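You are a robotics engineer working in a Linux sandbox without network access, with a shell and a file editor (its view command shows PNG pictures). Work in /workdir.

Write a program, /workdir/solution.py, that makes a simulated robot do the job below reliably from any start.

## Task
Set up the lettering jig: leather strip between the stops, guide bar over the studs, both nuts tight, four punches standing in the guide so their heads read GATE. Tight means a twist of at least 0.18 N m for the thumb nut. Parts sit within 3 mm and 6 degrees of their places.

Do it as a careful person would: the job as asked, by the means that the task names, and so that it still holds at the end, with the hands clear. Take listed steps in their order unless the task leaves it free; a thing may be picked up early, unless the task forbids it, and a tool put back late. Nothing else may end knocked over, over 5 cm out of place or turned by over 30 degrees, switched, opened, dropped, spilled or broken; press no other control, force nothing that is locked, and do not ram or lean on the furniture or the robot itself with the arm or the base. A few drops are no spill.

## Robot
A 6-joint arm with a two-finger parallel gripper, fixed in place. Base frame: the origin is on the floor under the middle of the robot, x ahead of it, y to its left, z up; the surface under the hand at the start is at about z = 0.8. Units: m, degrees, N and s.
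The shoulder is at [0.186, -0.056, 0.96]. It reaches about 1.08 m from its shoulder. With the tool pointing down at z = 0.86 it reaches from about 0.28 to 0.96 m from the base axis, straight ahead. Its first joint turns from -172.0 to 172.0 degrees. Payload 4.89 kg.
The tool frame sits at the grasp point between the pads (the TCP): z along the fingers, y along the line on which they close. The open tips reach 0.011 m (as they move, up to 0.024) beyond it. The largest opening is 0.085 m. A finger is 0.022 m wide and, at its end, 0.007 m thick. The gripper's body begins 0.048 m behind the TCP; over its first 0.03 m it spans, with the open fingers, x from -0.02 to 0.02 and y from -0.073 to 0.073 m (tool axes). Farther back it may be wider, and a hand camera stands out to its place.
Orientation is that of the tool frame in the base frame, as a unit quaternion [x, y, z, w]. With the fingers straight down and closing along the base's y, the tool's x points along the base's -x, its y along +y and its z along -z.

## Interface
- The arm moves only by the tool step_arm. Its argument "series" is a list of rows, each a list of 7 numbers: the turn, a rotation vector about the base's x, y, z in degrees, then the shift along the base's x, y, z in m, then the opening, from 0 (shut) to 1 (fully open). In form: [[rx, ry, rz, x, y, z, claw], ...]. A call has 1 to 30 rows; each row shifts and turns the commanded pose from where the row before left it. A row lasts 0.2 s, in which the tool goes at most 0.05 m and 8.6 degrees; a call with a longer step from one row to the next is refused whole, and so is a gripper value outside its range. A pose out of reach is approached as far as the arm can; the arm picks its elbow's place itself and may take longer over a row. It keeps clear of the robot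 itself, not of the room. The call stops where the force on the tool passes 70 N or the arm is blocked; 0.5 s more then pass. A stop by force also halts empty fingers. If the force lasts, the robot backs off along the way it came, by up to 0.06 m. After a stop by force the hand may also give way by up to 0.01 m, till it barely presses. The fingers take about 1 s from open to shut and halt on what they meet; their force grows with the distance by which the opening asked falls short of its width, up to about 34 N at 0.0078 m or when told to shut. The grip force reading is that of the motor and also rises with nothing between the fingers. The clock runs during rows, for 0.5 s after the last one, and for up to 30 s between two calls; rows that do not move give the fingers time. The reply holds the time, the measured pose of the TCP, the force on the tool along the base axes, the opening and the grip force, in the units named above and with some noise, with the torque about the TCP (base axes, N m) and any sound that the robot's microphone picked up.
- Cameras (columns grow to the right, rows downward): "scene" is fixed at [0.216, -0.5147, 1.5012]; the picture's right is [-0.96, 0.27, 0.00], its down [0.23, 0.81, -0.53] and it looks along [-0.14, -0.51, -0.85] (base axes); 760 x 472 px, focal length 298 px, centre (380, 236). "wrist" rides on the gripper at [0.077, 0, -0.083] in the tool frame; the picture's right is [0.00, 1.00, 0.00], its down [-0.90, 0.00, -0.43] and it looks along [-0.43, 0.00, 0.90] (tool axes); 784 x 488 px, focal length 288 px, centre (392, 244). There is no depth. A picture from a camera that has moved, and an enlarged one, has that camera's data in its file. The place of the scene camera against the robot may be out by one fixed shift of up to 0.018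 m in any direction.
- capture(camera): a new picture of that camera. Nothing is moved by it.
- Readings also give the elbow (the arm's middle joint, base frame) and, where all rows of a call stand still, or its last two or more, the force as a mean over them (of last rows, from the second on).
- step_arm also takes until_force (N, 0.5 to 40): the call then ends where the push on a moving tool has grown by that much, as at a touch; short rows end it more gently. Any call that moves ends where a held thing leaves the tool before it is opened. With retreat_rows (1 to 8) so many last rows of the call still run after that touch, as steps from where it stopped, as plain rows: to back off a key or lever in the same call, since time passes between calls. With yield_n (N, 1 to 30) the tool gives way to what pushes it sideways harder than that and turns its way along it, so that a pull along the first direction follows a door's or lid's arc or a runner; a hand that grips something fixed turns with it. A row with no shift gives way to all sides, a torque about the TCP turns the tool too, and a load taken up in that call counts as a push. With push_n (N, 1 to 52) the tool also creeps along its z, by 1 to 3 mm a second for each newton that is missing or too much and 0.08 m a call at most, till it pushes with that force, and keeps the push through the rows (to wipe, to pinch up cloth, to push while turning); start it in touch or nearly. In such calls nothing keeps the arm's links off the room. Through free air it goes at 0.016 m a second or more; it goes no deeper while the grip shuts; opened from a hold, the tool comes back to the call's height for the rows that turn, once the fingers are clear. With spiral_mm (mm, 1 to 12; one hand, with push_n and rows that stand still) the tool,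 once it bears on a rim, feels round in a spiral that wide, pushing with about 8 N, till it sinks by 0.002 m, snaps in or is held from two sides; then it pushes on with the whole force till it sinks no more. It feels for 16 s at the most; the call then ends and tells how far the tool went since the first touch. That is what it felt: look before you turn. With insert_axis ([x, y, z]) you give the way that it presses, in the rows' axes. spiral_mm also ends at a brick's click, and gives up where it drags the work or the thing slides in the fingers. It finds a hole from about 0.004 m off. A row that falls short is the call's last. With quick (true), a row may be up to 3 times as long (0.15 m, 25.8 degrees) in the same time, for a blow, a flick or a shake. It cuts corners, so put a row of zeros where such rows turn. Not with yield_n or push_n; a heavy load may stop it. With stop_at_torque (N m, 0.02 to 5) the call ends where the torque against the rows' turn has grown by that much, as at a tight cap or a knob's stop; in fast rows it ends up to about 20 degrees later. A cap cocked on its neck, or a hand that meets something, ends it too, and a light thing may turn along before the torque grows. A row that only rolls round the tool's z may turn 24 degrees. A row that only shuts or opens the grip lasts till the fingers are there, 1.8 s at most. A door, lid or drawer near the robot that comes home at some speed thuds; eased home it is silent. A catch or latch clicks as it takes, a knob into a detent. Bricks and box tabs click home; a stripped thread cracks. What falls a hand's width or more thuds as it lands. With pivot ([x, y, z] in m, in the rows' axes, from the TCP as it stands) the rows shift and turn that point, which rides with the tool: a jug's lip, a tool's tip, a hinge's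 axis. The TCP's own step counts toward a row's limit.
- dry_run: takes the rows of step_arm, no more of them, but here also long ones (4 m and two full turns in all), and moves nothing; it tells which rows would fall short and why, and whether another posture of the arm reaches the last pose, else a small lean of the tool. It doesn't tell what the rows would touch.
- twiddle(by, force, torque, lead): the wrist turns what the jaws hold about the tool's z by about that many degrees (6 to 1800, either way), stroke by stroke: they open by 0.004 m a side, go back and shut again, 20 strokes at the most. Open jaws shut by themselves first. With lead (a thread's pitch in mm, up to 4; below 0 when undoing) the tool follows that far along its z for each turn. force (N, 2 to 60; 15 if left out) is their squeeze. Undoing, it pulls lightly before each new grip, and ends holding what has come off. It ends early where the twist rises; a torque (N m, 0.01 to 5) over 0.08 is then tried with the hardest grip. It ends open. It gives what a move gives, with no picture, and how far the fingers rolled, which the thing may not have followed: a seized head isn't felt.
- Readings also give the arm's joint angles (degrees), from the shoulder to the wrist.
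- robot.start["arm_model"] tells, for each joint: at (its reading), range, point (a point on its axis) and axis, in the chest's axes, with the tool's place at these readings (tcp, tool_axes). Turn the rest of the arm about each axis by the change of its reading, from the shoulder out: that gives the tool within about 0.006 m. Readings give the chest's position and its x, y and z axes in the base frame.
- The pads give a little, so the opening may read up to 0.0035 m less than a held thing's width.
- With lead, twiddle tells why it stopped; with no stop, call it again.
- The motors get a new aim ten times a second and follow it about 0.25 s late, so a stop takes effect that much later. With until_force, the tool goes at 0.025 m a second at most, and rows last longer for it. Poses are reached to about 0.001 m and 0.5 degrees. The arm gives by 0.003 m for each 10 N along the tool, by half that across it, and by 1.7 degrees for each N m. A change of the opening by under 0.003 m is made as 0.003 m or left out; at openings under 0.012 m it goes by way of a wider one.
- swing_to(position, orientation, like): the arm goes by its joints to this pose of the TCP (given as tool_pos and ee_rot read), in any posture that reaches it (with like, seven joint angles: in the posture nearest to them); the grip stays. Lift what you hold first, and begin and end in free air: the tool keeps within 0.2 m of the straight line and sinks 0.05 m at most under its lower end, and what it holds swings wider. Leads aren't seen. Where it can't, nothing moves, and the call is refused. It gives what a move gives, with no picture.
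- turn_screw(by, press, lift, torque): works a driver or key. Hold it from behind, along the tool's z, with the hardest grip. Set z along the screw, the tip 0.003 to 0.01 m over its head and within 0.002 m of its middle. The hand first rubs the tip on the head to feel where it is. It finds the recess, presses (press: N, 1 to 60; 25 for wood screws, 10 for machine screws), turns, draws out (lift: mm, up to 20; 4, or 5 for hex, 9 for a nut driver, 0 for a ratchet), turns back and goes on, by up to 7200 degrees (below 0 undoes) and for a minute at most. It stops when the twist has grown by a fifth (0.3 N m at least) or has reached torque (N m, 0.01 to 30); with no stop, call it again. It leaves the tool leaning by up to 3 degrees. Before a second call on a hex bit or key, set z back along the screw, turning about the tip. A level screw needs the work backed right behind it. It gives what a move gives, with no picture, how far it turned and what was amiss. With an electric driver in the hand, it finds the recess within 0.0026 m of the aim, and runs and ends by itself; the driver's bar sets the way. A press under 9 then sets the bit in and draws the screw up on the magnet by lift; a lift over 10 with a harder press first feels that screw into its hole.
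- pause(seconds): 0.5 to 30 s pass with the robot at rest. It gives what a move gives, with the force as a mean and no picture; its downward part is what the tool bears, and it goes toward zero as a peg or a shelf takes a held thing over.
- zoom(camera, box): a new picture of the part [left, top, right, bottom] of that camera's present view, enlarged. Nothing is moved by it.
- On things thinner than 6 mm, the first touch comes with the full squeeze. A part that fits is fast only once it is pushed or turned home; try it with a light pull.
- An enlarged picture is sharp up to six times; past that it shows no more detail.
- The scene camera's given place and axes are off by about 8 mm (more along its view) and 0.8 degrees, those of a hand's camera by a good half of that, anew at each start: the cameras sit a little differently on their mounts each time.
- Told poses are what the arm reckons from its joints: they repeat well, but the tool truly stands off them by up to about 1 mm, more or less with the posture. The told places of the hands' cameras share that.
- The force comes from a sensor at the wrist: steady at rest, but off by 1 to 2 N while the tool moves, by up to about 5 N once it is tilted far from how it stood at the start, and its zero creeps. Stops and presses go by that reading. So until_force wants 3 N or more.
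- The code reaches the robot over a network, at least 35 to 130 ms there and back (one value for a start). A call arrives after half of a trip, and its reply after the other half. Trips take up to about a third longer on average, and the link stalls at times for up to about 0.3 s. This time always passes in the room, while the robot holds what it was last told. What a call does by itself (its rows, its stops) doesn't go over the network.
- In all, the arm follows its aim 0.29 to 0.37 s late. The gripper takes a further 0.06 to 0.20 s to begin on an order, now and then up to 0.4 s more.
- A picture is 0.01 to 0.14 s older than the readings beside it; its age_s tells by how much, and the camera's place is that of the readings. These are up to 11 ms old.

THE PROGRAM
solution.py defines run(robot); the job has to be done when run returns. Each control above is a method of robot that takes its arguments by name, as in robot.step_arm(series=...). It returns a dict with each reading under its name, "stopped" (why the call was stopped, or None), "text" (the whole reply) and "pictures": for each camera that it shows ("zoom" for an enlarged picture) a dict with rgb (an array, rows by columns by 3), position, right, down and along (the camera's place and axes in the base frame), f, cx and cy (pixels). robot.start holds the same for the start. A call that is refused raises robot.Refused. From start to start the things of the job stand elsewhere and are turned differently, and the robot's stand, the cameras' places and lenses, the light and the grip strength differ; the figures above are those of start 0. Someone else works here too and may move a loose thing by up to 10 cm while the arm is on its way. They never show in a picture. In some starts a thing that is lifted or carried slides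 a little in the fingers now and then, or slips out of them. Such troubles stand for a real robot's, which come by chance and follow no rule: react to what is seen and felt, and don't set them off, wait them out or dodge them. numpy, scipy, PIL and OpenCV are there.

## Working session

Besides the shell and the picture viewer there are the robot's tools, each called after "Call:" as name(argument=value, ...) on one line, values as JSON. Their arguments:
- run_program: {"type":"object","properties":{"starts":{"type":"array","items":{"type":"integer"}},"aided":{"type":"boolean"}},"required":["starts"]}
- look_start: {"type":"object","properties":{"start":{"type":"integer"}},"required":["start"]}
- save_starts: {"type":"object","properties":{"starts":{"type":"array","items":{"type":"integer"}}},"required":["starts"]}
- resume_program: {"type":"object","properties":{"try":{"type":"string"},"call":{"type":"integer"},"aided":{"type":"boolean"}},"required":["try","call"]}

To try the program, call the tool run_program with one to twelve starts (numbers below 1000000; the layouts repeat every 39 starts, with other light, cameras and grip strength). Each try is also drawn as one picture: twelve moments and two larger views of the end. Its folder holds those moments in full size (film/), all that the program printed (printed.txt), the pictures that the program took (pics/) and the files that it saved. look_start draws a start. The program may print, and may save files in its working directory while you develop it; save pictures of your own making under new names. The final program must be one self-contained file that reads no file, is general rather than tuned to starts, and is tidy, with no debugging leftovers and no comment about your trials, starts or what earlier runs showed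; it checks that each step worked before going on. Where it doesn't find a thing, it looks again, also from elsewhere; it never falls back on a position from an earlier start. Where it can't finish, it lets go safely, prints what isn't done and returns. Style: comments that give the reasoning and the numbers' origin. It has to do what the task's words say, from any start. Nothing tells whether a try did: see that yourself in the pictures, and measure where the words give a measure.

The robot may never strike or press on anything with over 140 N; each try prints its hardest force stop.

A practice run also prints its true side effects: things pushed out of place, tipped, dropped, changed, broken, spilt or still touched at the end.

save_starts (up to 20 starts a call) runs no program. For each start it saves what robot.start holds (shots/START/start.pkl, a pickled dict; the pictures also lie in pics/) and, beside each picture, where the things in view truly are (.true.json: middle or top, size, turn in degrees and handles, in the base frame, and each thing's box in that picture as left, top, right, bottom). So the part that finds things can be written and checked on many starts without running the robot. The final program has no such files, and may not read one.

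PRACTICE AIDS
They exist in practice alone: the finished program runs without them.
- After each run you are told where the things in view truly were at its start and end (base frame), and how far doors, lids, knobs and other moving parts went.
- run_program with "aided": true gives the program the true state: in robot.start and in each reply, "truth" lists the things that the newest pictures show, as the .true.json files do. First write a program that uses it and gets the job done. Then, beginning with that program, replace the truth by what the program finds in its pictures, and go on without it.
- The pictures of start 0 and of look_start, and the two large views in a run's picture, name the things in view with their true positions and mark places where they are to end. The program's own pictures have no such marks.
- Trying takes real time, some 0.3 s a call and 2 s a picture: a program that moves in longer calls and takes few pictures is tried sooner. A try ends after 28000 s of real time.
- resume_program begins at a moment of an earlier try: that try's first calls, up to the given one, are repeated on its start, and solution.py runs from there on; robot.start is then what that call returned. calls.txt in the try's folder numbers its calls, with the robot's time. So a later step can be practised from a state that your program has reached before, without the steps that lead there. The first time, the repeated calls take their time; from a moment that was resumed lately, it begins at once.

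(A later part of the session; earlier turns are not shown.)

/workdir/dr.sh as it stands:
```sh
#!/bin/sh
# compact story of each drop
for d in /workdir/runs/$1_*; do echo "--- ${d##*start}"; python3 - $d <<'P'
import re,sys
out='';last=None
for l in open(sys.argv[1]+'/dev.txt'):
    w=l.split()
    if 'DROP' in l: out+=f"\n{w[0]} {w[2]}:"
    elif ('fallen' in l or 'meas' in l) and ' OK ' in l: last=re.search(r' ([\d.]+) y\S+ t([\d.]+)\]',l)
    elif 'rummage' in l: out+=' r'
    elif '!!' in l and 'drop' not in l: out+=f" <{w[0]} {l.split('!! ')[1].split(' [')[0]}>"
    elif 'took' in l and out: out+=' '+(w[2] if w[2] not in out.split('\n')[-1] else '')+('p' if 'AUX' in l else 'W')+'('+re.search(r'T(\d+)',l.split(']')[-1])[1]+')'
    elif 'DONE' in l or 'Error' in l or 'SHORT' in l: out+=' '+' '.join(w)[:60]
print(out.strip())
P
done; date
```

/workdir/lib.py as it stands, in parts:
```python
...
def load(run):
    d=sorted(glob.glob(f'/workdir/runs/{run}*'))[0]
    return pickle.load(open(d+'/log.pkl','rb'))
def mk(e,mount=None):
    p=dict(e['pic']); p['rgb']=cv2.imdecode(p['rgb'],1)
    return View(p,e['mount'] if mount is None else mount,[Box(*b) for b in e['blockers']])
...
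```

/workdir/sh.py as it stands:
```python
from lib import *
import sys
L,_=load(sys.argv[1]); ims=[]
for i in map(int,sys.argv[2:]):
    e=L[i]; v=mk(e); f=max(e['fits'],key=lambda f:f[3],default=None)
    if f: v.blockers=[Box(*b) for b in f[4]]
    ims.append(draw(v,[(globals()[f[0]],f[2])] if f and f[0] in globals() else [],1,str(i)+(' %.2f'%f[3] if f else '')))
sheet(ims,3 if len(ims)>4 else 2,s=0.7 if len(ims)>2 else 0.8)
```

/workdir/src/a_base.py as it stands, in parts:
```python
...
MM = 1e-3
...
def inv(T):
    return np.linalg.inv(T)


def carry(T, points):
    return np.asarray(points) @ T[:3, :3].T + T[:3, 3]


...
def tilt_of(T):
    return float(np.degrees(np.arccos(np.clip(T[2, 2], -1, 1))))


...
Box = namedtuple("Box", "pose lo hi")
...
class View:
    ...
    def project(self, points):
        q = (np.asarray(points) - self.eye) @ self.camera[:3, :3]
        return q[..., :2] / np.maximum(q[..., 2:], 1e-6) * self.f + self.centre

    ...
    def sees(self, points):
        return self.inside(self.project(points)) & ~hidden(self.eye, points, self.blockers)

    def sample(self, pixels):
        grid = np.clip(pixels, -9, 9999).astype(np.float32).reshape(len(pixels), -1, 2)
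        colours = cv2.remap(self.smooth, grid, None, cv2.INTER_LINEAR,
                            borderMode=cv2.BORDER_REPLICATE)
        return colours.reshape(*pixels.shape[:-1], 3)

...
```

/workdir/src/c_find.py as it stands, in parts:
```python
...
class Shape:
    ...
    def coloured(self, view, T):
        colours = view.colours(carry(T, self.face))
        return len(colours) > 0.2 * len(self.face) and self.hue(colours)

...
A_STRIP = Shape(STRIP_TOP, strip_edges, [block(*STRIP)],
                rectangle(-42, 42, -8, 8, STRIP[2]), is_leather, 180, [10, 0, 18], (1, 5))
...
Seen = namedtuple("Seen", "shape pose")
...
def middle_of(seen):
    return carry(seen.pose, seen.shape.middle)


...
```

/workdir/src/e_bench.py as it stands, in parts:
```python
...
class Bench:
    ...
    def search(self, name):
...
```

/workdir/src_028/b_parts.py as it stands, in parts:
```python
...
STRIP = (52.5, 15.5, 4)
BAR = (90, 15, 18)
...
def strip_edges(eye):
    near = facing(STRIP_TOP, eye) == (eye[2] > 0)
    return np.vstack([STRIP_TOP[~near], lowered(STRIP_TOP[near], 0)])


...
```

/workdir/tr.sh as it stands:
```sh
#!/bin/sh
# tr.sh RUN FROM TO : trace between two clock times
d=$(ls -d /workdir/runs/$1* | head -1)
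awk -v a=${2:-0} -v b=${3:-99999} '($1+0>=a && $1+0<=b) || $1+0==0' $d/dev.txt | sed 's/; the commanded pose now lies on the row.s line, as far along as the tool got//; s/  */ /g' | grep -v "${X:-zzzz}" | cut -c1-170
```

Call:
run_program(starts=[10,4,12,24,29,44,56,9], aided=true)

```text
start 10: the program ran to its end; ended at 1258 s after 627 calls; force stops 0; side effects: none; picture: runs/029_start10/film.png
truly, at the start (base frame, m): lettering jig middle [0.485, 0.488, 0.826], turned -96.0 degrees; leather strip middle [0.367, 0.358, 0.81], turned 170.0 degrees; guide bar middle [0.385, 0.527, 0.809], turned -98.0 degrees; letter punch middle [0.501, 0.643, 0.835], turned -104.0 degrees; letter punch middle [0.455, 0.654, 0.835], turned -104.0 degrees; letter punch middle [0.513, 0.689, 0.835], turned -104.0 degrees; letter punch middle [0.466, 0.701, 0.835], turned -104.0 degrees; thumb nut middle [0.503, 0.342, 0.808], turned 77.0 degrees; thumb nut middle [0.578, 0.397, 0.808], turned 7.0 degrees; wooden rest middle [0.365, 0.334, 0.805], turned -6.0 degrees; badge blank middle [0.596, 0.236, 0.803], turned -96.0 degrees; badge blank middle [0.59, 0.166, 0.803], turned -96.0 degrees; badge blank middle [0.583, 0.097, 0.803], turned -96.0 degrees; booklet middle [0.591, -0.025, 0.802], turned -96.0 degrees
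truly, at the end (base frame, m): lettering jig middle [0.485, 0.488, 0.826], turned -96.0 degrees; leather strip middle [0.485, 0.488, 0.817], turned -95.0 degrees; guide bar middle [0.38, 0.528, 0.809], turned -92.0 degrees; letter punch middle [0.497, 0.676, 0.835], turned -134.0 degrees; letter punch middle [0.462, 0.708, 0.835], turned -133.0 degrees; letter punch middle [0.531, 0.711, 0.835], turned -134.0 degrees; letter punch middle [0.494, 0.743, 0.835], turned -133.0 degrees; thumb nut middle [0.503, 0.342, 0.808], turned 77.0 degrees; thumb nut middle [0.578, 0.397, 0.808], turned 7.0 degrees; punch rack middle [0.497, 0.71, 0.81], turned -134.0 degrees; pencil middle [0.724, 0.52, 0.895], turned 84.0 degrees; wooden rest middle [0.364, 0.332, 0.805], turned -6.0 degrees; pencil middle [0.729, 0.565, 0.895], turned 84.0 degrees; pencil stand middle [0.729, 0.565, 0.825], turned -96.0 degrees; leather key fob middle [0.715, 0.425, 0.802], turned -96.0 degrees; pencil middle [0.733, 0.609, 0.895], turned 84.0 degrees
trouble: the fingers met something on the way down
trouble: the fingers met something on the way down
trouble: the fingers met something on the way down
trouble: drop
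trouble: drop
trouble: the fingers met something on the way down
trouble: the strip does not stay upright
trouble: drop
trouble: the fingers met something on the way down

start 4: the program ran to its end; ended at 1056 s after 602 calls; force stops 0; side effects: none; picture: runs/029_start4/film.png
truly, at the start (base frame, m): lettering jig middle [0.369, -0.552, 0.826], turned -8.0 degrees; leather strip middle [0.185, -0.463, 0.802], turned 106.0 degrees; guide bar middle [0.395, -0.46, 0.809], turned 160.0 degrees; letter punch middle [0.546, -0.48, 0.835], turned 156.0 degrees; letter punch middle [0.565, -0.436, 0.835], turned 156.0 degrees; letter punch middle [0.59, -0.5, 0.835], turned 156.0 degrees; letter punch middle [0.609, -0.456, 0.835], turned 156.0 degrees; thumb nut middle [0.227, -0.597, 0.808], turned 23.0 degrees; thumb nut middle [0.147, -0.543, 0.808], turned 69.0 degrees; wooden rest middle [0.237, -0.427, 0.805], turned -100.0 degrees; badge blank middle [0.123, -0.651, 0.803], turned 170.0 degrees; badge blank middle [0.054, -0.639, 0.803], turned 170.0 degrees; badge blank middle [-0.015, -0.628, 0.803], turned 170.0 degrees
truly, at the end (base frame, m): lettering jig middle [0.369, -0.552, 0.826], turned -8.0 degrees; leather strip middle [0.369, -0.553, 0.817], turned -8.0 degrees; guide bar middle [0.368, -0.552, 0.828], turned -8.0 degrees; letter punch middle [0.546, -0.48, 0.835], turned 156.0 degrees; letter punch middle [0.609, -0.456, 0.835], turned 156.0 degrees; thumb nut middle [0.227, -0.597, 0.808], turned 22.0 degrees; thumb nut middle [0.147, -0.543, 0.808], turned 69.0 degrees; wooden rest middle [0.237, -0.427, 0.805], turned -99.0 degrees; pencil middle [0.397, -0.798, 0.895], turned -10.0 degrees; punch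 rack middle [0.577, -0.468, 0.81], turned 156.0 degrees; leather key fob middle [0.304, -0.783, 0.802], turned 170.0 degrees; leather key fob middle [0.245, -0.773, 0.802], turned 170.0 degrees; pencil middle [0.442, -0.806, 0.895], turned -10.0 degrees; badge blank middle [0.123, -0.651, 0.803], turned 170.0 degrees; pencil stand middle [0.442, -0.806, 0.825], turned 170.0 degrees; leather key fob middle [0.185, -0.763, 0.802], turned 170.0 degrees
trouble: the fingers met something on the way down
trouble: drop
trouble: a part slipped out of the fingers
trouble: the fingers met something on the way down
trouble: drop
trouble: drop
trouble: drop
trouble: drop
trouble: drop
trouble: drop

start 12: the program ran to its end; ended at 909 s after 533 calls; force stops 0; side effects: none; picture: runs/029_start12/film.png
truly, at the start (base frame, m): lettering jig middle [0.57, -0.359, 0.826], turned -67.0 degrees; leather strip middle [0.337, -0.341, 0.812], turned -112.0 degrees; guide bar middle [0.475, -0.218, 0.809], turned -156.0 degrees; letter punch middle [0.677, -0.281, 0.835], turned -163.0 degrees; letter punch middle [0.663, -0.235, 0.835], turned -163.0 degrees; letter punch middle [0.723, -0.267, 0.835], turned -163.0 degrees; letter punch middle [0.709, -0.221, 0.835], turned -163.0 degrees; thumb nut middle [0.46, -0.313, 0.808], turned 19.0 degrees; thumb nut middle [0.324, -0.448, 0.808], turned 34.0 degrees; wooden rest middle [0.337, -0.341, 0.805], turned -112.0 degrees; badge blank middle [0.337, -0.54, 0.803], turned -168.0 degrees; pencil middle [0.646, -0.576, 0.895], turned 12.0 degrees; leather key fob middle [0.494, -0.608, 0.802], turned -168.0 degrees; pencil middle [0.69, -0.567, 0.895], turned 12.0 degrees; leather key fob middle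 [0.436, -0.621, 0.802], turned -168.0 degrees; badge blank middle [0.268, -0.554, 0.803], turned -168.0 degrees
truly, at the end (base frame, m): lettering jig middle [0.57, -0.359, 0.826], turned -67.0 degrees; leather strip middle [0.57, -0.359, 0.817], turned 114.0 degrees; guide bar middle [0.57, -0.36, 0.828], turned 113.0 degrees; letter punch middle [0.677, -0.281, 0.835], turned -163.0 degrees; letter punch middle [0.663, -0.235, 0.835], turned -163.0 degrees; letter punch middle [0.723, -0.267, 0.835], turned -163.0 degrees; letter punch middle [0.709, -0.221, 0.835], turned -163.0 degrees; thumb nut middle [0.46, -0.313, 0.808], turned 19.0 degrees; thumb nut middle [0.324, -0.448, 0.808], turned 34.0 degrees; punch rack middle [0.693, -0.251, 0.81], turned -163.0 degrees; pencil middle [0.69, -0.567, 0.895], turned 12.0 degrees; pencil stand middle [0.69, -0.567, 0.825], turned -168.0 degrees; wooden rest middle [0.337, -0.341, 0.805], turned -112.0 degrees; leather key fob middle [0.553, -0.596, 0.802], turned -168.0 degrees; pencil middle [0.734, -0.558, 0.895], turned 12.0 degrees; leather key fob middle [0.494, -0.608, 0.802], turned -168.0 degrees
truly, parts that move: laminator power switch slides from 0 (shut) to 14 (open) mm: 0 at the start, 0 to 0 on the way, 0 at the end
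trouble: drop
trouble: the fingers met something on the way down
trouble: drop
trouble: drop
trouble: drop
trouble: the strip is not felt where it should be
trouble: drop
trouble: drop
trouble: drop
trouble: drop

start 24: the program ran to its end; ended at 1184 s after 634 calls; force stops 0; side effects: none; picture: runs/029_start24/film.png
truly, at the start (base frame, m): lettering jig middle [0.349, -0.601, 0.826], turned 168.0 degrees; leather strip middle [0.256, -0.465, 0.812], turned -78.0 degrees; guide bar middle [0.417, -0.489, 0.809], turned 137.0 degrees; letter punch middle [0.536, -0.538, 0.835], turned 153.0 degrees; letter punch middle [0.558, -0.495, 0.835], turned 153.0 degrees; letter punch middle [0.579, -0.56, 0.835], turned 153.0 degrees; letter punch middle [0.601, -0.517, 0.835], turned 153.0 degrees; thumb nut middle [0.208, -0.559, 0.808], turned 5.0 degrees; thumb nut middle [0.153, -0.491, 0.808], turned 88.0 degrees; badge blank middle [-0.031, -0.659, 0.803], turned 169.0 degrees; badge blank middle [0.038, -0.672, 0.803], turned 169.0 degrees; booklet middle [-0.152, -0.657, 0.802], turned 169.0 degrees; badge blank middle [0.107, -0.685, 0.803], turned 169.0 degrees; wooden rest middle [0.256, -0.465, 0.805], turned -78.0 degrees; leather key fob middle [0.167, -0.798, 0.802], turned 169.0 degrees; leather key fob middle [0.226, -0.809, 0.802], turned 169.0 degrees
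truly, at the end (base frame, m): lettering jig middle [0.349, -0.601, 0.826], turned 168.0 degrees; leather strip middle [0.349, -0.601, 0.817], turned -12.0 degrees; guide bar middle [0.417, -0.489, 0.809], turned 137.0 degrees; letter punch middle [0.601, -0.517, 0.835], turned 153.0 degrees; thumb nut middle [0.208, -0.559, 0.808], turned 5.0 degrees; thumb nut middle [0.153, -0.491, 0.808], turned 88.0 degrees; wooden rest middle [0.255, -0.462, 0.805], turned -75.0 degrees; pencil middle [0.378, -0.838, 0.895], turned -11.0 degrees; leather key fob middle [0.285, -0.82, 0.802], turned 169.0 degrees; punch rack middle [0.569, -0.527, 0.81], turned 153.0 degrees; pencil middle [0.423, -0.846, 0.895], turned -11.0 degrees; leather key fob middle [0.226, -0.809, 0.802], turned 169.0 degrees; pencil stand middle [0.423, -0.846, 0.825], turned 169.0 degrees; badge blank middle [0.107, -0.685, 0.803], turned 169.0 degrees; pencil middle [0.467, -0.854, 0.895], turned -11.0 degrees; badge blank middle [0.038, -0.672, 0.803], turned 169.0 degrees
truly, parts that move: eyelet press ram slides from 0 (shut) to 41 (open) mm: -0 at the start, -0 to -0 on the way, -0 at the end; eyelet press lever turns from 0 (shut) to 75 (open) degrees: -0 at the start, -0 to -0 on the way, -0 at the end; badge press die tray slides from 0 (shut) to 110 (open) mm: 0 at the start, 0 to 0 on the way, 0 at the end; laminator power switch slides from 0 (shut) to 14 (open) mm: 0 at the start, 0 to 0 on the way, 0 at the end
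trouble: drop
trouble: the fingers met something on the way down
trouble: drop
trouble: drop
trouble: drop
trouble: the strip is nowhere to be seen
trouble: the strip is nowhere to be seen
trouble: the strip is nowhere to be seen
trouble: drop

start 29: the program ran to its end; ended at 1208 s after 681 calls; force stops 0; side effects: none; picture: runs/029_start29/film.png
truly, at the start (base frame, m): lettering jig middle [0.386, -0.705, 0.826], turned 165.0 degrees; leather strip middle [0.2, -0.596, 0.812], turned -139.0 degrees; guide bar middle [0.417, -0.561, 0.809], turned 152.0 degrees; letter punch middle [0.57, -0.726, 0.835], turned 158.0 degrees; letter punch middle [0.588, -0.681, 0.835], turned 158.0 degrees; letter punch middle [0.615, -0.744, 0.835], turned 158.0 degrees; letter punch middle [0.633, -0.7, 0.835], turned 158.0 degrees; thumb nut middle [0.281, -0.798, 0.808], turned 6.0 degrees; thumb nut middle [0.186, -0.801, 0.808], turned 20.0 degrees; badge blank middle [-0.016, -0.738, 0.803], turned 165.0 degrees; wooden rest middle [0.2, -0.596, 0.805], turned -139.0 degrees; badge blank middle [0.051, -0.756, 0.803], turned 165.0 degrees; booklet middle [-0.137, -0.726, 0.802], turned 165.0 degrees; badge blank middle [0.119, -0.774, 0.803], turned 165.0 degrees; booklet middle [-0.258, -0.694, 0.802], turned 165.0 degrees
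truly, at the end (base frame, m): lettering jig middle [0.386, -0.705, 0.826], turned 165.0 degrees; leather strip middle [0.386, -0.704, 0.817], turned 165.0 degrees; guide bar middle [0.386, -0.705, 0.828], turned -15.0 degrees; letter punch middle [0.57, -0.726, 0.835], turned 158.0 degrees; letter punch middle [0.588, -0.681, 0.835], turned 158.0 degrees; letter punch middle [0.615, -0.744, 0.835], turned 158.0 degrees; letter punch middle [0.633, -0.7, 0.835], turned 158.0 degrees; thumb nut middle [0.281, -0.798, 0.808], turned 6.0 degrees; wooden rest middle [0.2, -0.596, 0.805], turned -139.0 degrees; punch rack middle [0.602, -0.713, 0.81], turned 158.0 degrees; pencil middle [0.379, -0.946, 0.895], turned -15.0 degrees; pencil middle [0.422, -0.957, 0.895], turned -15.0 degrees; leather key fob middle [0.287, -0.922, 0.802], turned 165.0 degrees; pencil stand middle [0.422, -0.957, 0.825], turned 165.0 degrees; leather key fob middle [0.229, -0.906, 0.802], turned 165.0 degrees; pencil middle [0.466, -0.969, 0.895], turned -15.0 degrees
trouble: drop
trouble: drop
trouble: drop
trouble: drop
trouble: drop
trouble: drop
trouble: drop
trouble: drop

start 44: the program ran to its end; ended at 1006 s after 521 calls; force stops 0; side effects: none; picture: runs/029_start44/film.png
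truly, at the start (base frame, m): lettering jig middle [0.4, -0.657, 0.826], turned 176.0 degrees; leather strip middle [0.272, -0.545, 0.812], turned -77.0 degrees; guide bar middle [0.42, -0.523, 0.809], turned 139.0 degrees; letter punch middle [0.562, -0.716, 0.835], turned -157.0 degrees; letter punch middle [0.543, -0.672, 0.835], turned -157.0 degrees; letter punch middle [0.606, -0.697, 0.835], turned -157.0 degrees; letter punch middle [0.587, -0.652, 0.835], turned -157.0 degrees; thumb nut middle [0.309, -0.757, 0.808], turned 10.0 degrees; thumb nut middle [0.254, -0.663, 0.808], turned 11.0 degrees; badge blank middle [0.011, -0.765, 0.803], turned 176.0 degrees; badge blank middle [0.081, -0.77, 0.803], turned 176.0 degrees; booklet middle [-0.11, -0.776, 0.802], turned 176.0 degrees; badge blank middle [0.151, -0.774, 0.803], turned 176.0 degrees; wooden rest middle [0.272, -0.545, 0.805], turned -77.0 degrees; booklet middle [-0.234, -0.767, 0.802], turned 176.0 degrees
truly, at the end (base frame, m): lettering jig middle [0.399, -0.67, 0.826], turned -179.0 degrees; leather strip middle [0.399, -0.671, 0.817], turned 1.0 degrees; guide bar middle [0.399, -0.671, 0.828], turned -179.0 degrees; letter punch middle [0.562, -0.715, 0.835], turned -157.0 degrees; letter punch middle [0.548, -0.67, 0.835], turned -157.0 degrees; letter punch middle [0.606, -0.696, 0.835], turned -157.0 degrees; letter punch middle [0.587, -0.652, 0.835], turned -157.0 degrees; thumb nut middle [0.309, -0.757, 0.808], turned 10.0 degrees; thumb nut middle [0.254, -0.663, 0.808], turned 11.0 degrees; punch rack middle [0.575, -0.684, 0.81], turned -157.0 degrees; wooden rest middle [0.272, -0.545, 0.805], turned -77.0 degrees; pencil middle [0.438, -0.895, 0.895], turned -4.0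 degrees; pencil middle [0.483, -0.898, 0.895], turned -4.0 degrees; leather key fob middle [0.343, -0.888, 0.802], turned 176.0 degrees; pencil stand middle [0.483, -0.898, 0.825], turned 176.0 degrees; leather key fob middle [0.284, -0.884, 0.802], turned 176.0 degrees
truly, parts that move: laminator power switch slides from 0 (shut) to 14 (open) mm: 0 at the start, 0 to 0 on the way, 0 at the end
trouble: drop
trouble: drop
trouble: a part slipped out of the fingers
trouble: the fingers met something on the way down
trouble: drop
trouble: drop
trouble: drop
trouble: drop
trouble: drop

start 56: the program ran to its end; ended at 1209 s after 713 calls; force stops 1, the hardest at 70 N; side effects: none; picture: runs/029_start56/film.png
truly, at the start (base frame, m): lettering jig middle [0.321, 0.648, 0.826], turned -126.0 degrees; leather strip middle [0.235, 0.392, 0.812], turned -11.0 degrees; guide bar middle [0.171, 0.601, 0.809], turned -77.0 degrees; letter punch middle [0.187, 0.769, 0.835], turned -80.0 degrees; letter punch middle [0.14, 0.761, 0.835], turned -80.0 degrees; letter punch middle [0.179, 0.817, 0.835], turned -80.0 degrees; letter punch middle [0.132, 0.808, 0.835], turned -80.0 degrees; thumb nut middle [0.404, 0.513, 0.808], turned 101.0 degrees; thumb nut middle [0.413, 0.416, 0.808], turned -74.0 degrees; wooden rest middle [0.235, 0.392, 0.805], turned -11.0 degrees; punch rack middle [0.16, 0.789, 0.81], turned -80.0 degrees; pencil middle [0.525, 0.731, 0.895], turned 104.0 degrees; badge blank middle [0.497, 0.42, 0.803], turned -76.0 degrees
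truly, at the end (base frame, m): lettering jig middle [0.321, 0.648, 0.826], turned -125.0 degrees; leather strip middle [0.321, 0.648, 0.817], turned 55.0 degrees; guide bar middle [0.322, 0.649, 0.828], turned -125.0 degrees; letter punch middle [0.187, 0.769, 0.835], turned -80.0 degrees; letter punch middle [0.14, 0.761, 0.835], turned -80.0 degrees; letter punch middle [0.179, 0.817, 0.835], turned -80.0 degrees; letter punch middle [0.132, 0.808, 0.835], turned -80.0 degrees; thumb nut middle [0.404, 0.513, 0.808], turned 101.0 degrees; thumb nut middle [0.413, 0.416, 0.808], turned -74.0 degrees; pencil middle [0.525, 0.731, 0.895], turned 104.0 degrees; punch rack middle [0.16, 0.789, 0.81], turned -80.0 degrees; pencil stand middle [0.514, 0.774, 0.825], turned -76.0 degrees; leather key fob middle [0.547, 0.638, 0.802], turned -76.0 degrees; leather key fob middle [0.561, 0.58, 0.802], turned -76.0 degrees; wooden rest middle [0.235, 0.392, 0.805], turned -11.0 degrees; leather key fob middle [0.575, 0.522, 0.802], turned -76.0 degrees
trouble: drop
trouble: drop
trouble: drop
trouble: the fingers closed to 16 mm
trouble: drop
trouble: drop
trouble: the fingers met something on the way down
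trouble: drop
trouble: the bar is out of reach
trouble: a part slipped out of the fingers
trouble: drop
trouble: drop

start 9: the program ran to its end; ended at 857 s after 500 calls; force stops 0; side effects: none; picture: runs/029_start9/film.png
truly, at the start (base frame, m): lettering jig middle [0.504, -0.576, 0.826], turned 167.0 degrees; leather strip middle [0.382, -0.439, 0.812], turned -125.0 degrees; guide bar middle [0.571, -0.455, 0.809], turned -51.0 degrees; letter punch middle [0.671, -0.623, 0.835], turned 164.0 degrees; letter punch middle [0.685, -0.577, 0.835], turned 164.0 degrees; letter punch middle [0.717, -0.637, 0.835], turned 164.0 degrees; letter punch middle [0.731, -0.59, 0.835], turned 164.0 degrees; thumb nut middle [0.352, -0.594, 0.808], turned 86.0 degrees; thumb nut middle [0.291, -0.445, 0.808], turned -44.0 degrees; badge blank middle [0.171, -0.637, 0.803], turned 167.0 degrees; badge blank middle [0.103, -0.622, 0.803], turned 167.0 degrees; badge blank middle [0.239, -0.653, 0.803], turned 167.0 degrees; booklet middle [-0.018, -0.614, 0.802], turned 167.0 degrees; leather key fob middle [0.295, -0.769, 0.802], turned 167.0 degrees; wooden rest middle [0.382, -0.439, 0.805], turned -125.0 degrees; leather key fob middle [0.353, -0.782, 0.802], turned 167.0 degrees
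truly, at the end (base frame, m): lettering jig middle [0.504, -0.576, 0.826], turned 167.0 degrees; leather strip middle [0.503, -0.576, 0.818], turned -13.0 degrees; guide bar middle [0.504, -0.575, 0.829], turned -13.0 degrees; letter punch middle [0.671, -0.623, 0.835], turned 164.0 degrees; letter punch middle [0.685, -0.577, 0.835], turned 164.0 degrees; letter punch middle [0.717, -0.637, 0.835], turned 164.0 degrees; letter punch middle [0.731, -0.59, 0.835], turned 164.0 degrees; thumb nut middle [0.35, -0.592, 0.808], turned 69.0 degrees; thumb nut middle [0.291, -0.445, 0.808], turned -44.0 degrees; wooden rest middle [0.386, -0.423, 0.805], turned -123.0 degrees; punch rack middle [0.701, -0.607, 0.81], turned 164.0 degrees; pencil middle [0.504, -0.817, 0.895], turned -13.0 degrees; pencil middle [0.548, -0.827, 0.895], turned -13.0 degrees; leather key fob middle [0.412, -0.796, 0.802], turned 167.0 degrees; pencil stand middle [0.548, -0.827, 0.825], turned 167.0 degrees; leather key fob middle [0.353, -0.782, 0.802], turned 167.0 degrees
trouble: drop
trouble: the strip is not felt where it should be
trouble: a part slipped out of the fingers
trouble: drop
trouble: drop
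trouble: drop
trouble: drop
trouble: drop
trouble: drop
```

```bash
cd /workdir && sed -i "s/    elif 'rummage' in l: out+=' r'/    elif 'rummage' in l: out+='r' if out[-1:]=='r' else ' r'\n    elif 'push:' in l: out+=' D'/" dr.sh && ./dr.sh 029
```

```text
--- 10
r <82.2 the fingers met something on the way down> r <135.7 the fingers met something on the way down> D r <214.7 the fingers met something on the way down> D D stripW(0)
284.9 strip: r p(38) r W(0)
414.3 strip: r D r D r D r D D D <719.2 the fingers met something on the way down> D r D D D D D D <947.1 the strip does not stay upright> D D D D D W(0)
1106.0 strip: r <1158.6 the fingers met something on the way down> D r W(18) 1257.5 == DONE test
--- 12
59.0 strip: r <104.0 the fingers met something on the way down> D W(0)
155.4 strip: r p(28) W(0)
256.5 strip: r p(42) r W(0)
387.5 strip: r <440.2 the strip is not felt where it should be> r W(0)
498.0 strip: r p(1) W(0) barW(0)
632.6 bar: r W(0)
692.4 bar: r p(85) r W(0)
838.4 bar: r W(0) 908.8 == DONE test
--- 24
65.2 strip: r D r D <200.6 the fingers met something on the way down> D W(0)
252.2 strip: r W(0)
308.5 strip: r W(0)
368.5 strip: r D D rrrrrrrr <624.5 the strip is nowhere to be seen> rrrrrrrr <787.8 the strip is nowhere to be seen> rrrrrrrr <947.1 the strip is nowhere to be seen> r W(0)
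1046.8 strip: r p(0) W(0) W(0) 1184.3 == DONE test
--- 29
63.5 strip: r D r D W(0)
202.1 strip: r D r D r D r D W(0)
448.1 strip: r p(24) W(0)
546.1 strip: r W(0)
599.5 strip: r D r D W(0) barW(0)
772.7 bar: r D W(0)
852.6 bar: r p(90) r p(90) r W(0)
1065.3 bar: r p(87) r W(0) 1208.5 == DONE test
--- 4
<55.7 the fingers met something on the way down> D stripW(0)
111.6 strip: r p(37) r W(0) <251.5 a part slipped out of the fingers> r <300.5 the fingers met something on the way down> D W(0)
350.6 strip: r W(0)
403.1 strip: r D r D r D W(0)
599.9 strip: r D D D D W(0) barW(0)
794.7 bar: r stripW(0) W(0)
882.6 bar: r W(13) W(0)
984.7 bar: r W(0) 1055.5 == DONE test
--- 44
66.3 strip: r D r D W(0)
215.5 strip: r W(0) <272.6 a part slipped out of the fingers> r D r D r D <474.8 the fingers met something on the way down> D W(0)
525.8 strip: r D D W(0)
635.5 strip: r D W(0) barW(0)
757.4 bar: r W(0)
816.2 bar: r W(0)
878.5 bar: r W(9) W(0) 1005.6 == DONE test
--- 56
89.7 strip: r W(0)
142.4 strip: r D r D r D r D W(0)
383.0 strip: r <443.6 the fingers closed to 16 mm> r W(19)
502.7 strip: r W(0)
555.5 strip: r W(19) <638.6 the fingers met something on the way down> r barW(0)
699.4 bar: r <741.0 the bar is out of reach> <768.1 a part slipped out of the fingers> r W(0)
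832.0 bar: r p(90) r p(90) r p(90) r W(0)
1110.6 bar: r p(0) W(0) 1208.5 == DONE test
--- 9
64.3 strip: r <119.0 the strip is not felt where it should be> r W(0) <175.1 a part slipped out of the fingers> r W(0)
227.9 strip: r W(18)
281.5 strip: r W(17)
335.5 strip: r D r D r D W(0) barW(0)
574.9 bar: r D W(0)
653.4 bar: r W(6) W(0)
747.7 bar: r W(11) W(0) D 857.1 == DONE test
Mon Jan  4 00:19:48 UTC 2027
```

```bash
cd /workdir && cat > t47.py <<'P'
import re,sys,glob
for d in sorted(glob.glob('runs/%s*'%sys.argv[1])):
    out=[];last=None;pend=None
    for l in open(d+'/dev.txt'):
        m=re.search(r'(fallen|meas) \[\d+, .*A_(STRIP|BAR) OK \[(\S+) (\S+) (\S+) y(\S+) t([\d.]+)\]',l)
        if m and m[2]==sys.argv[2]:
            p=[float(x) for x in m.groups()[2:]]
            if pend: out.append('%s:t%.0f>%.0f d%.0f r%.0f'%(pend,last[4],p[4],((p[0]-last[0])**2+(p[1]-last[1])**2)**.5,(p[3]-last[3]+90)%180-90)); pend=None
            last=p
        if 'push:' in l: pend=l.split()[0].split('.')[0]
    print(d[-2:],' | '.join(out[:14]))
P
python3 t47.py 029 STRIP; X='refit\|letter\|offset' ./tr.sh 029_start10 719 790 | cut -c1-260; grep -n "push_n" runs/029_start10/calls.txt | head -2 | cut -c1-400
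```

```text
10 167:t21>1 d5 r-0 | 241:t1>0 d40 r0 | 261:t0>1 d39 r-0 | 473:t35>34 d1 r0 | 531:t34>24 d2 r-0 | 586:t33>24 d3 r-1 | 644:t24>1 d20 r1 | 673:t1>1 d39 r-0 | 701:t1>0 d40 r0 | 748:t0>8 d101 r-0 | 804:t0>1 d39 r0 | 833:t1>0 d40 r-0 | 861:t0>0 d40 r-0 | 889:t0>0 d39 r0
12 133:t1>1 d39 r0
24 122:t26>24 d5 r-5 | 182:t25>0 d22 r-5 | 226:t0>1 d38 r-0 | 428:t1>0 d35 r-1 | 452:t0>1 d33 r-8
29 122:t31>31 d5 r-0 | 180:t30>0 d29 r0 | 258:t33>38 d5 r-3 | 314:t31>32 d2 r-3 | 369:t32>2 d4 r-1 | 425:t0>1 d40 r0 | 656:t36>7 d7 r-0 | 712:t0>1 d39 r0 | 828:t0>1 d0 r0
t4 85:t1>1 d39 r0 | 327:t1>1 d40 r-0 | 461:t28>26 d7 r4 | 519:t26>26 d1 r1 | 577:t26>1 d30 r6 | 653:t0>0 d38 r0 | 681:t0>1 d40 r0 | 708:t1>1 d39 r-0 | 732:t1>0 d32 r-2
44 129:t32>8 d5 r0 | 191:t0>0 d40 r-0 | 335:t28>26 d4 r4 | 397:t26>29 d2 r1 | 457:t30>1 d21 r3 | 501:t0>0 d37 r0 | 583:t1>0 d37 r1 | 610:t0>1 d39 r1 | 690:t0>0 d40 r0
56 200:t28>26 d6 r-4 | 255:t26>26 d1 r-1 | 306:t26>32 d3 r-4 | 361:t32>1 d28 r0
t9 395:t34>28 d3 r0 | 453:t33>25 d3 r-0 | 510:t28>0 d29 r0 | 631:t0>0 d0 r-0
 719.2 stop: r1: touch [417.7 400.1 831.9 y-95.4 t179.9] [0.0, -0.2, 0.5] w38.4
 719.2 !! the fingers met something on the way down ['lay_strip', 'fetch', 'take', 'reach_down'] [417.7 400.1 831.9 y-95.4 t179.9]
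 726.1 meas [140, 141] A_JIG OK [485.2 487.0 799.8 y84.6 t0.0] s0.93 632 d0.3
 730.4 meas [142, 143] A_STRIP OK [420.1 425.8 799.0 y84.8 t0.5] s0.87 300 d0.3
 730.4 == lay_strip strip
 743.3 stop: r14: touch [420.3 428.8 827.9 y-94.6 t179.7] [-0.3, 0.2, 0.8] w0.0
 748.2 push: angles: [38.6, 27.3, 0.0, 105.8, 133.0, 90.3, -46.6] elbow: [0.208, 0.127, 1.3379] joints allow a turn about the tool's z of: [220.0, -120.0] chest position:
 755.9 meas [144, 145] A_STRIP NO [433.5 484.0 801.6 y87.9 t1.9] s0.30 296 d19.7
 755.9 search strip
 755.9 rummage strip [0.43 0.46 0.8 ]
 765.6 fallen [146, 147, 148] A_STRIP OK [436.4 525.1 800.2 y84.7 t8.2] s0.86 402
 765.6 fallen [146, 147, 148] A_STRIP OK [436.3 525.1 800.1 y84.7 t8.9] s0.86 402
 765.6 fallen [146, 147, 148] A_STRIP OK [435.9 525.3 801.3 y-95.2 t9.0] s0.83 450
 774.6 meas [149, 150] A_STRIP OK [436.2 525.5 799.1 y84.9 t0.5] s0.85 300 d0.5
```

```bash
cd /workdir && X='refit\|letter\|offset\|rummage' ./tr.sh 029_start24 428 520 | cut -c1-130|head -14; echo; X='refit\|letter\|offset\|A_JIG\|set_down' ./tr.sh 029_start56 699 960 | cut -c1-170 | awk '!(/fallen/ && p~/fallen/ && $3==q) {print} {p=$0;q=$3}'
```

```text
 428.0 push: gles: [-65.8, 39.2, 0.0, 84.8, 124.2, 90.0, -52.6] elbow: [0.1772, -0.2421, 1.2889] joints allow a turn about the too
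 436.5 meas [81, 82] A_STRIP OK [459.6 -576.2 799.3 y166.2 t0.3] s0.77 276 d5.2
 447.7 stop: r14: touch [463.8 -577.7 827.7 y166.3 t179.7] [0.5, -0.2, 1.9] w0.0
 452.7 push: ngles: [-64.2, 43.4, 0.0, 77.0, 120.2, 90.0, -50.5] elbow: [0.1928, -0.2602, 1.269] joints allow a turn about the too
 461.1 meas [83, 84] A_STRIP NO [489.4 -589.6 799.9 y157.8 t0.7] s0.71 294 d8.2
 461.1 search strip
 478.0 meas [89] A_STRIP NO [402.9 -439.1 802.0 y136.7 t1.1] s0.57 99 d1.6
 478.0 meas [90] A_STRIP NO [459.0 -492.1 800.4 y136.5 t0.1] s0.51 96 d1.7
 478.0 meas [91] A_STRIP OK [201.7 -953.7 814.8 y168.5 t1.8] s0.85 119 d4.9
 504.2 meas [92, 93] A_STRIP NO [203.7 -952.9 811.3 y170.4 t3.3] s0.15 300 d2.1
 513.6 meas [95] A_STRIP NO [405.2 -431.7 820.4 y136.7 t0.7] s0.62 150 d4.4
 513.6 meas [96] A_STRIP NO [455.3 -479.5 819.7 y136.4 t0.7] s0.53 150 d4.9
 513.6 meas [97] A_STRIP NO [258.3 -459.0 800.9 y104.6 t0.5] s0.53 150 d3.0
 513.6 meas [98] A_STRIP NO [326.8 -542.1 817.3 y164.8 t1.7] s0.44 150 d2.5

 699.4 DROP bar
 702.3 !! drop ['lay_bar', '_insert'] [306.8 557.4 908.1 y-118.3 t146.4]
 703.2 search bar
 703.2 rummage bar [0.3 0.56 0.89]
 715.5 fallen [155, 156, 157] A_BAR OK [307.4 549.4 807.6 y37.5 t31.6] s0.97 1108
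 726.6 fallen [158, 159, 160] A_BAR OK [307.3 549.4 807.5 y37.5 t31.8] s0.98 1108
 741.0 == set_aside bar
 741.0 !! the bar is out of reach ['set_aside', 'choose_grasp'] [316.8 632.7 932.2 y-94.9 t179.8]
 755.2 fallen [168, 169, 170] A_BAR OK [307.1 549.6 807.6 y-142.5 t32.0] s0.98 1108
 755.2 == set_aside bar
 766.4 stop: r4: touch [310.0 546.3 836.2 y-141.8 t179.7] [-0.3, 0.5, 0.4] w48.4
 768.1 stop: r1: the held thing left the tool [310.1 546.6 841.4 y-141.8 t179.8] [0.1, 1.4, 2.0] w0.0
 768.1 !! a part slipped out of the fingers ['set_aside', 'take', 'set_opening', 'step'] [310.1 546.6 841.4 y-141.8 t179.8]
 785.7 fallen [173, 174, 175] A_BAR NO [306.7 550.9 807.1 y-142.1 t35.5] s0.12 1108
 785.7 search bar
 785.7 rummage bar [0.31 0.55 0.82]
 793.9 fallen [176, 177, 178] A_BAR OK [319.7 534.0 799.4 y36.5 t0.6] s0.98 1108
 802.9 meas [179, 180] A_BAR OK [320.0 533.9 800.1 y36.5 t0.4] s0.98 728 d0.3
 817.0 meas [184, 185] A_STRIP OK [321.0 648.0 815.6 y55.1 t0.9] s0.96 300 d0.1
 817.0 == lay_bar bar
 828.5 took bar [ 0. -0. -0. 11.9 -0. -28.6] w30.0 [ 50.7 14.22 315.31] 30+12 l0 T0 
 832.0 DROP bar
 834.9 !! drop ['lay_bar', '_insert'] [365.6 650.5 897.9 y-115.1 t179.6]
 835.9 search bar
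 835.9 rummage bar [0.36 0.64 0.88]
 846.8 fallen [186, 187, 188] A_BAR OK [400.7 621.3 814.2 y-119.1 t89.9] s0.87 956
 858.2 fallen [189, 190, 191] A_BAR OK [400.6 621.5 814.5 y-119.2 t89.7] s0.90 956
 872.4 == set_aside bar
 882.7 took bar [ 89.7 -0.2 -0.1 -0.3 9. -28.4] w17.9 [ 51.1 -9.9 208.02] 19+12 l0 T90 AUX
 882.7 > park [400.6 621.6 814.5 y-119.2 t89.7]
 887.6 held 197 [ 89.7 0.3 -0.2 -0.5 9.2 -29.2] [0.99] 0.99
 893.2 stop: r16: touch [294.1 485.5 837.0 y-44.6 t135.9] [-1.6, -2.7, -1.2] w17.9
 894.4 stop: r3: touch [293.9 485.3 837.1 y-44.6 t136.3] [-1.6, -3.1, -1.7] w17.9
 894.4 > let_go [284.0 476.1 809.7 y-44.9 t46.0]
 912.6 meas [200, 201] A_STRIP OK [321.0 648.3 815.5 y55.2 t0.5] s0.93 300 d0.4
 912.6 == lay_bar bar
 922.3 fallen [202, 203, 204] A_BAR NO [285.7 477.4 811.6 y-44.7 t52.5] s0.21 1124
 922.3 search bar
 922.3 rummage bar [0.28 0.47 0.82]
 930.5 fallen [205, 206, 207] A_BAR OK [278.4 470.4 814.7 y-44.0 t89.8] s0.89 820
 941.9 fallen [208, 209, 210] A_BAR OK [278.3 470.7 814.3 y136.1 t90.2] s0.91 820
```

```bash
cd /workdir && grep -B4 -A3 "stop:" runs/029_start56/dev.txt | grep -v "refit\|offset" | grep -B4 -A3 "passed\|limit\|70\.0\|blocked" | sed 's/  */ /g' | cut -c1-200 | head -20; grep -o "stop: r[0-9]*: [a-z ]*" runs/029_start56/dev.txt | sed 's/r[0-9]*://' | sort | uniq -c;  X='refit\|letter\|offset\|A_JIG\|set_down' ./tr.sh 029_start56 400 445 | cut -c1-170 | tail -5; python3 sh.py 029_start24 83 84
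```

```text
 169.7 fallen [47, 48, 49] A_STRIP OK [284.1 666.3 811.0 y-115.8 t28.5] s0.89 450
 184.2 meas [53, 54] A_JIG OK [320.1 648.1 800.0 y54.6 t0.0] s0.91 567 d0.1
 184.2 == lay_strip strip
 195.2 stop: r12: touch [278.9 671.2 838.3 y-115.7 t179.7] [-0.4, 0.5, 0.6] w0.0
 200.1 push: 26.5 joint angles: [64.3, 40.8, 0.0, 82.6, 123.4, 90.4, 0.0] elbow: [0.1739, 0.253, 1.2818] joints allow a turn about the tool's z of: [170.0, -170.0] chest position: [0.0, -0.0001, 0.960
 208.2 meas [55, 56] A_STRIP NO [251.5 684.4 803.5 y-120.2 t2.7] s0.24 300 d4.7
 208.2 search strip
--
--
 218.1 fallen [57, 58, 59] A_STRIP OK [278.6 669.6 808.2 y59.7 t26.5] s0.93 450
 218.1 fallen [57, 58, 59] A_STRIP OK [277.6 670.4 809.8 y-120.3 t14.5] s0.87 433
 229.3 fallen [60, 61, 62] A_STRIP OK [278.4 669.5 808.1 y59.8 t26.1] s0.86 450
 250.3 stop: r12: touch [271.1 675.8 833.2 y-120.0 t179.6] [0.2, 0.2, 0.6] w0.0
 255.3 push: : 24.9 joint angles: [64.8, 40.9, 0.0, 82.5, 123.5, 90.0, 4.7] elbow: [0.172, 0.255, 1.281] joints allow a turn about the tool's z of: [170.0, -180.0] chest position: [0.0, -0.0002, 0.960
 263.4 meas [66, 67] A_STRIP NO [251.3 684.5 803.0 y58.6 t1.9] s0.24 300 d10.8
 263.4 search strip
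--
--
 273.1 fallen [68, 69, 70] A_STRIP OK [278.4 670.3 809.3 y58.5 t32.9] s0.90 450
 273.1 fallen [68, 69, 70] A_STRIP OK [277.8 670.7 809.5 y58.6 t14.7] s0.88 414
      1 stop:  the force on the tool passed its limit at 
      1 stop:  the held thing left the tool 
     18 stop:  touch 
 409.6 fallen [93, 94, 95] A_STRIP OK [338.6 605.6 812.4 y-94.0 t20.0] s0.89 449
 423.9 == lay_strip strip
 443.6 !! the fingers closed to 16 mm ['lay_strip', 'fetch', 'take'] [336.0 550.9 837.1 y-94.3 t169.1]
```

View /workdir/v/a.png

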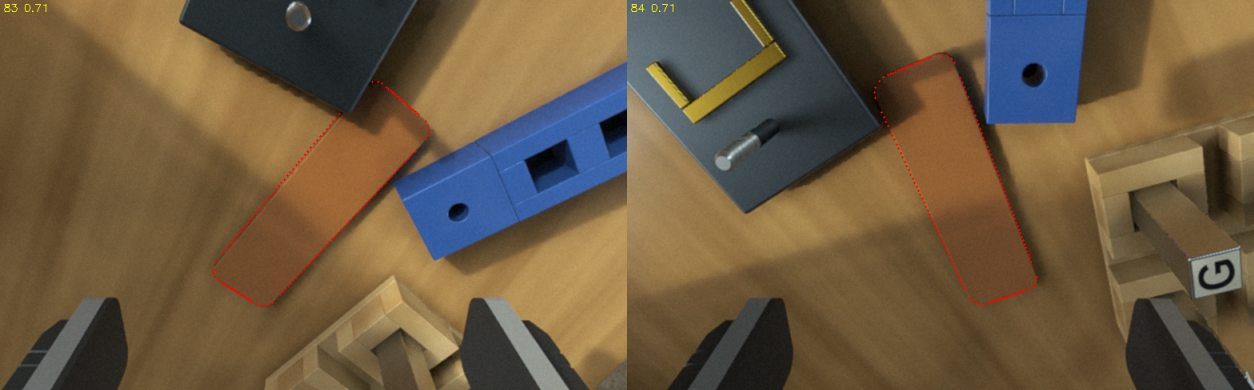

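```bash
cd /workdir && grep -B5 -A2 "passed its limit" runs/029_start56/dev.txt | sed 's/  */ /g' | cut -c1-170; cat > t48.py <<'P'
from lib import *
rows=[]
for d in sorted(glob.glob('runs/02[89]*')):
    L,T0=pickle.load(open(d+'/log.pkl','rb')); groups={}; tr=None; trs=[]
    for i,e in enumerate(L):
        for t in e['truth'] or []:
            if t['name']=='leather strip': tr=t
        trs.append(tr)
        for f in e['fits']:
            if f[0]=='strip_edges' and f[3]>0.5 and e['tag']!='check_load': groups.setdefault(f[2].tobytes(),[]).append((i,f))
    cache={}
    for g in groups.values():
        T=g[0][1][2]; t=trs[g[-1][0]]; views=[]
        if t is None: continue
        for i,f in g:
            if i not in cache: cache={k:v for k,v in cache.items() if k>i-4}; cache[i]=mk(L[i])
            v=copy.copy(cache[i]); v.blockers=[Box(*b) for b in f[4]]; views.append(v)
        err=np.linalg.norm((middle_of(Seen(A_STRIP,T))-t['centre'])[:2]); tl=abs(min(tilt_of(T),180-tilt_of(T))-min(t['tilt'],180-t['tilt']))
        kind='true' if err<.0035+.004*(len(g)==1) and tl<5 else 'near' if err<.03 else 'false'
        red=[]
        for v in views:
            e=strip_edges(carry(inv(T),v.eye)/MM); out=np.cross(e[:,3:],[0,0,1]); W=carry(T,e[:,:3]*MM); ok=v.sees(W)
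            a,b=(np.log(v.sample(v.project(carry(T,(e[:,:3]+s*out)*MM)))+8) for s in (-1.5,1.5))
            red+=list((((a-b)[:,0]-(a-b)[:,1])>0.04)[ok])
        rows.append((kind,len(g),g[0][1][3],np.mean(red),any(A_STRIP.coloured(v,T) for v in views),d[-12:],g[0][0]))
pickle.dump(rows,open('/tmp/rows.pkl','wb'))
for kind in('true','near','false'):
  for n in (1,2,3):
    a=np.array([r[2:4] for r in rows if r[0]==kind and r[1]==n and r[4]])
    if len(a): print(kind,n,len(a),'support',np.percentile(a[:,0],[0,5,50,95,100]),'red',np.percentile(a[:,1],[0,5,50,95,100]))
print([r for r in rows if r[0]=='true' and not r[4]][:5])
P
python3 t48.py
```

```text
 273.1 fallen [68, 69, 70] A_STRIP OK [278.8 669.9 807.8 y58.4 t26.3] s0.93 450
 273.1 fallen [68, 69, 70] A_STRIP OK [278.4 670.3 809.3 y58.5 t32.9] s0.90 450
 273.1 fallen [68, 69, 70] A_STRIP OK [277.8 670.7 809.5 y58.6 t14.7] s0.88 414
 284.9 fallen [71, 72, 73] A_STRIP OK [278.6 669.8 808.2 y58.5 t26.4] s0.87 450
 305.5 stop: r12: touch [270.1 674.5 832.8 y-120.8 t179.6] [0.2, 0.5, 0.3] w0.0
 306.7 stop: r3: the force on the tool passed its limit at 70 N (the readings are from after the stop) [268.0 675.3 832.2 y-120.8 t179.6] [-0.3, 0.2, 0.4] w4.7
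 306.7 push: 601] chest axes: [[1.0, 0.0, 0.0], [0.0, 1.0, 0.0001], [0.0, -0.0001, 1.0]] stops so far: 1, the hardest at 70 N stopped in row 3: the force on the tool pass
 314.7 meas [77, 78] A_STRIP NO [256.0 685.5 801.6 y54.9 t0.6] s0.23 300 d14.5
 314.7 search strip
true 1 87 support [0.57 0.62 0.9  0.98 0.99] red [0.01 0.07 0.98 1.   1.  ]
true 2 254 support [0.58 0.75 0.89 0.98 0.99] red [0.14 0.94 0.99 1.   1.  ]
true 3 157 support [0.53 0.67 0.87 0.93 0.96] red [0.32 0.62 0.95 1.   1.  ]
near 1 22 support [0.54 0.69 0.83 0.91 0.94] red [0.   0.01 0.1  0.95 0.98]
near 2 30 support [0.56 0.63 0.81 0.93 0.98] red [0.71 0.75 0.97 1.   1.  ]
near 3 361 support [0.51 0.56 0.78 0.9  0.98] red [0.02 0.47 0.74 0.99 1.  ]
false 1 42 support [0.5  0.51 0.57 0.86 0.88] red [0.   0.02 0.05 0.48 0.49]
false 3 50 support [0.5  0.51 0.55 0.57 0.59] red [0.   0.   0.   0.41 0.46]
[('true', 1, 0.8733114004135132, np.float64(0.6507936507936508), False, '/029_start12', 62)]
```

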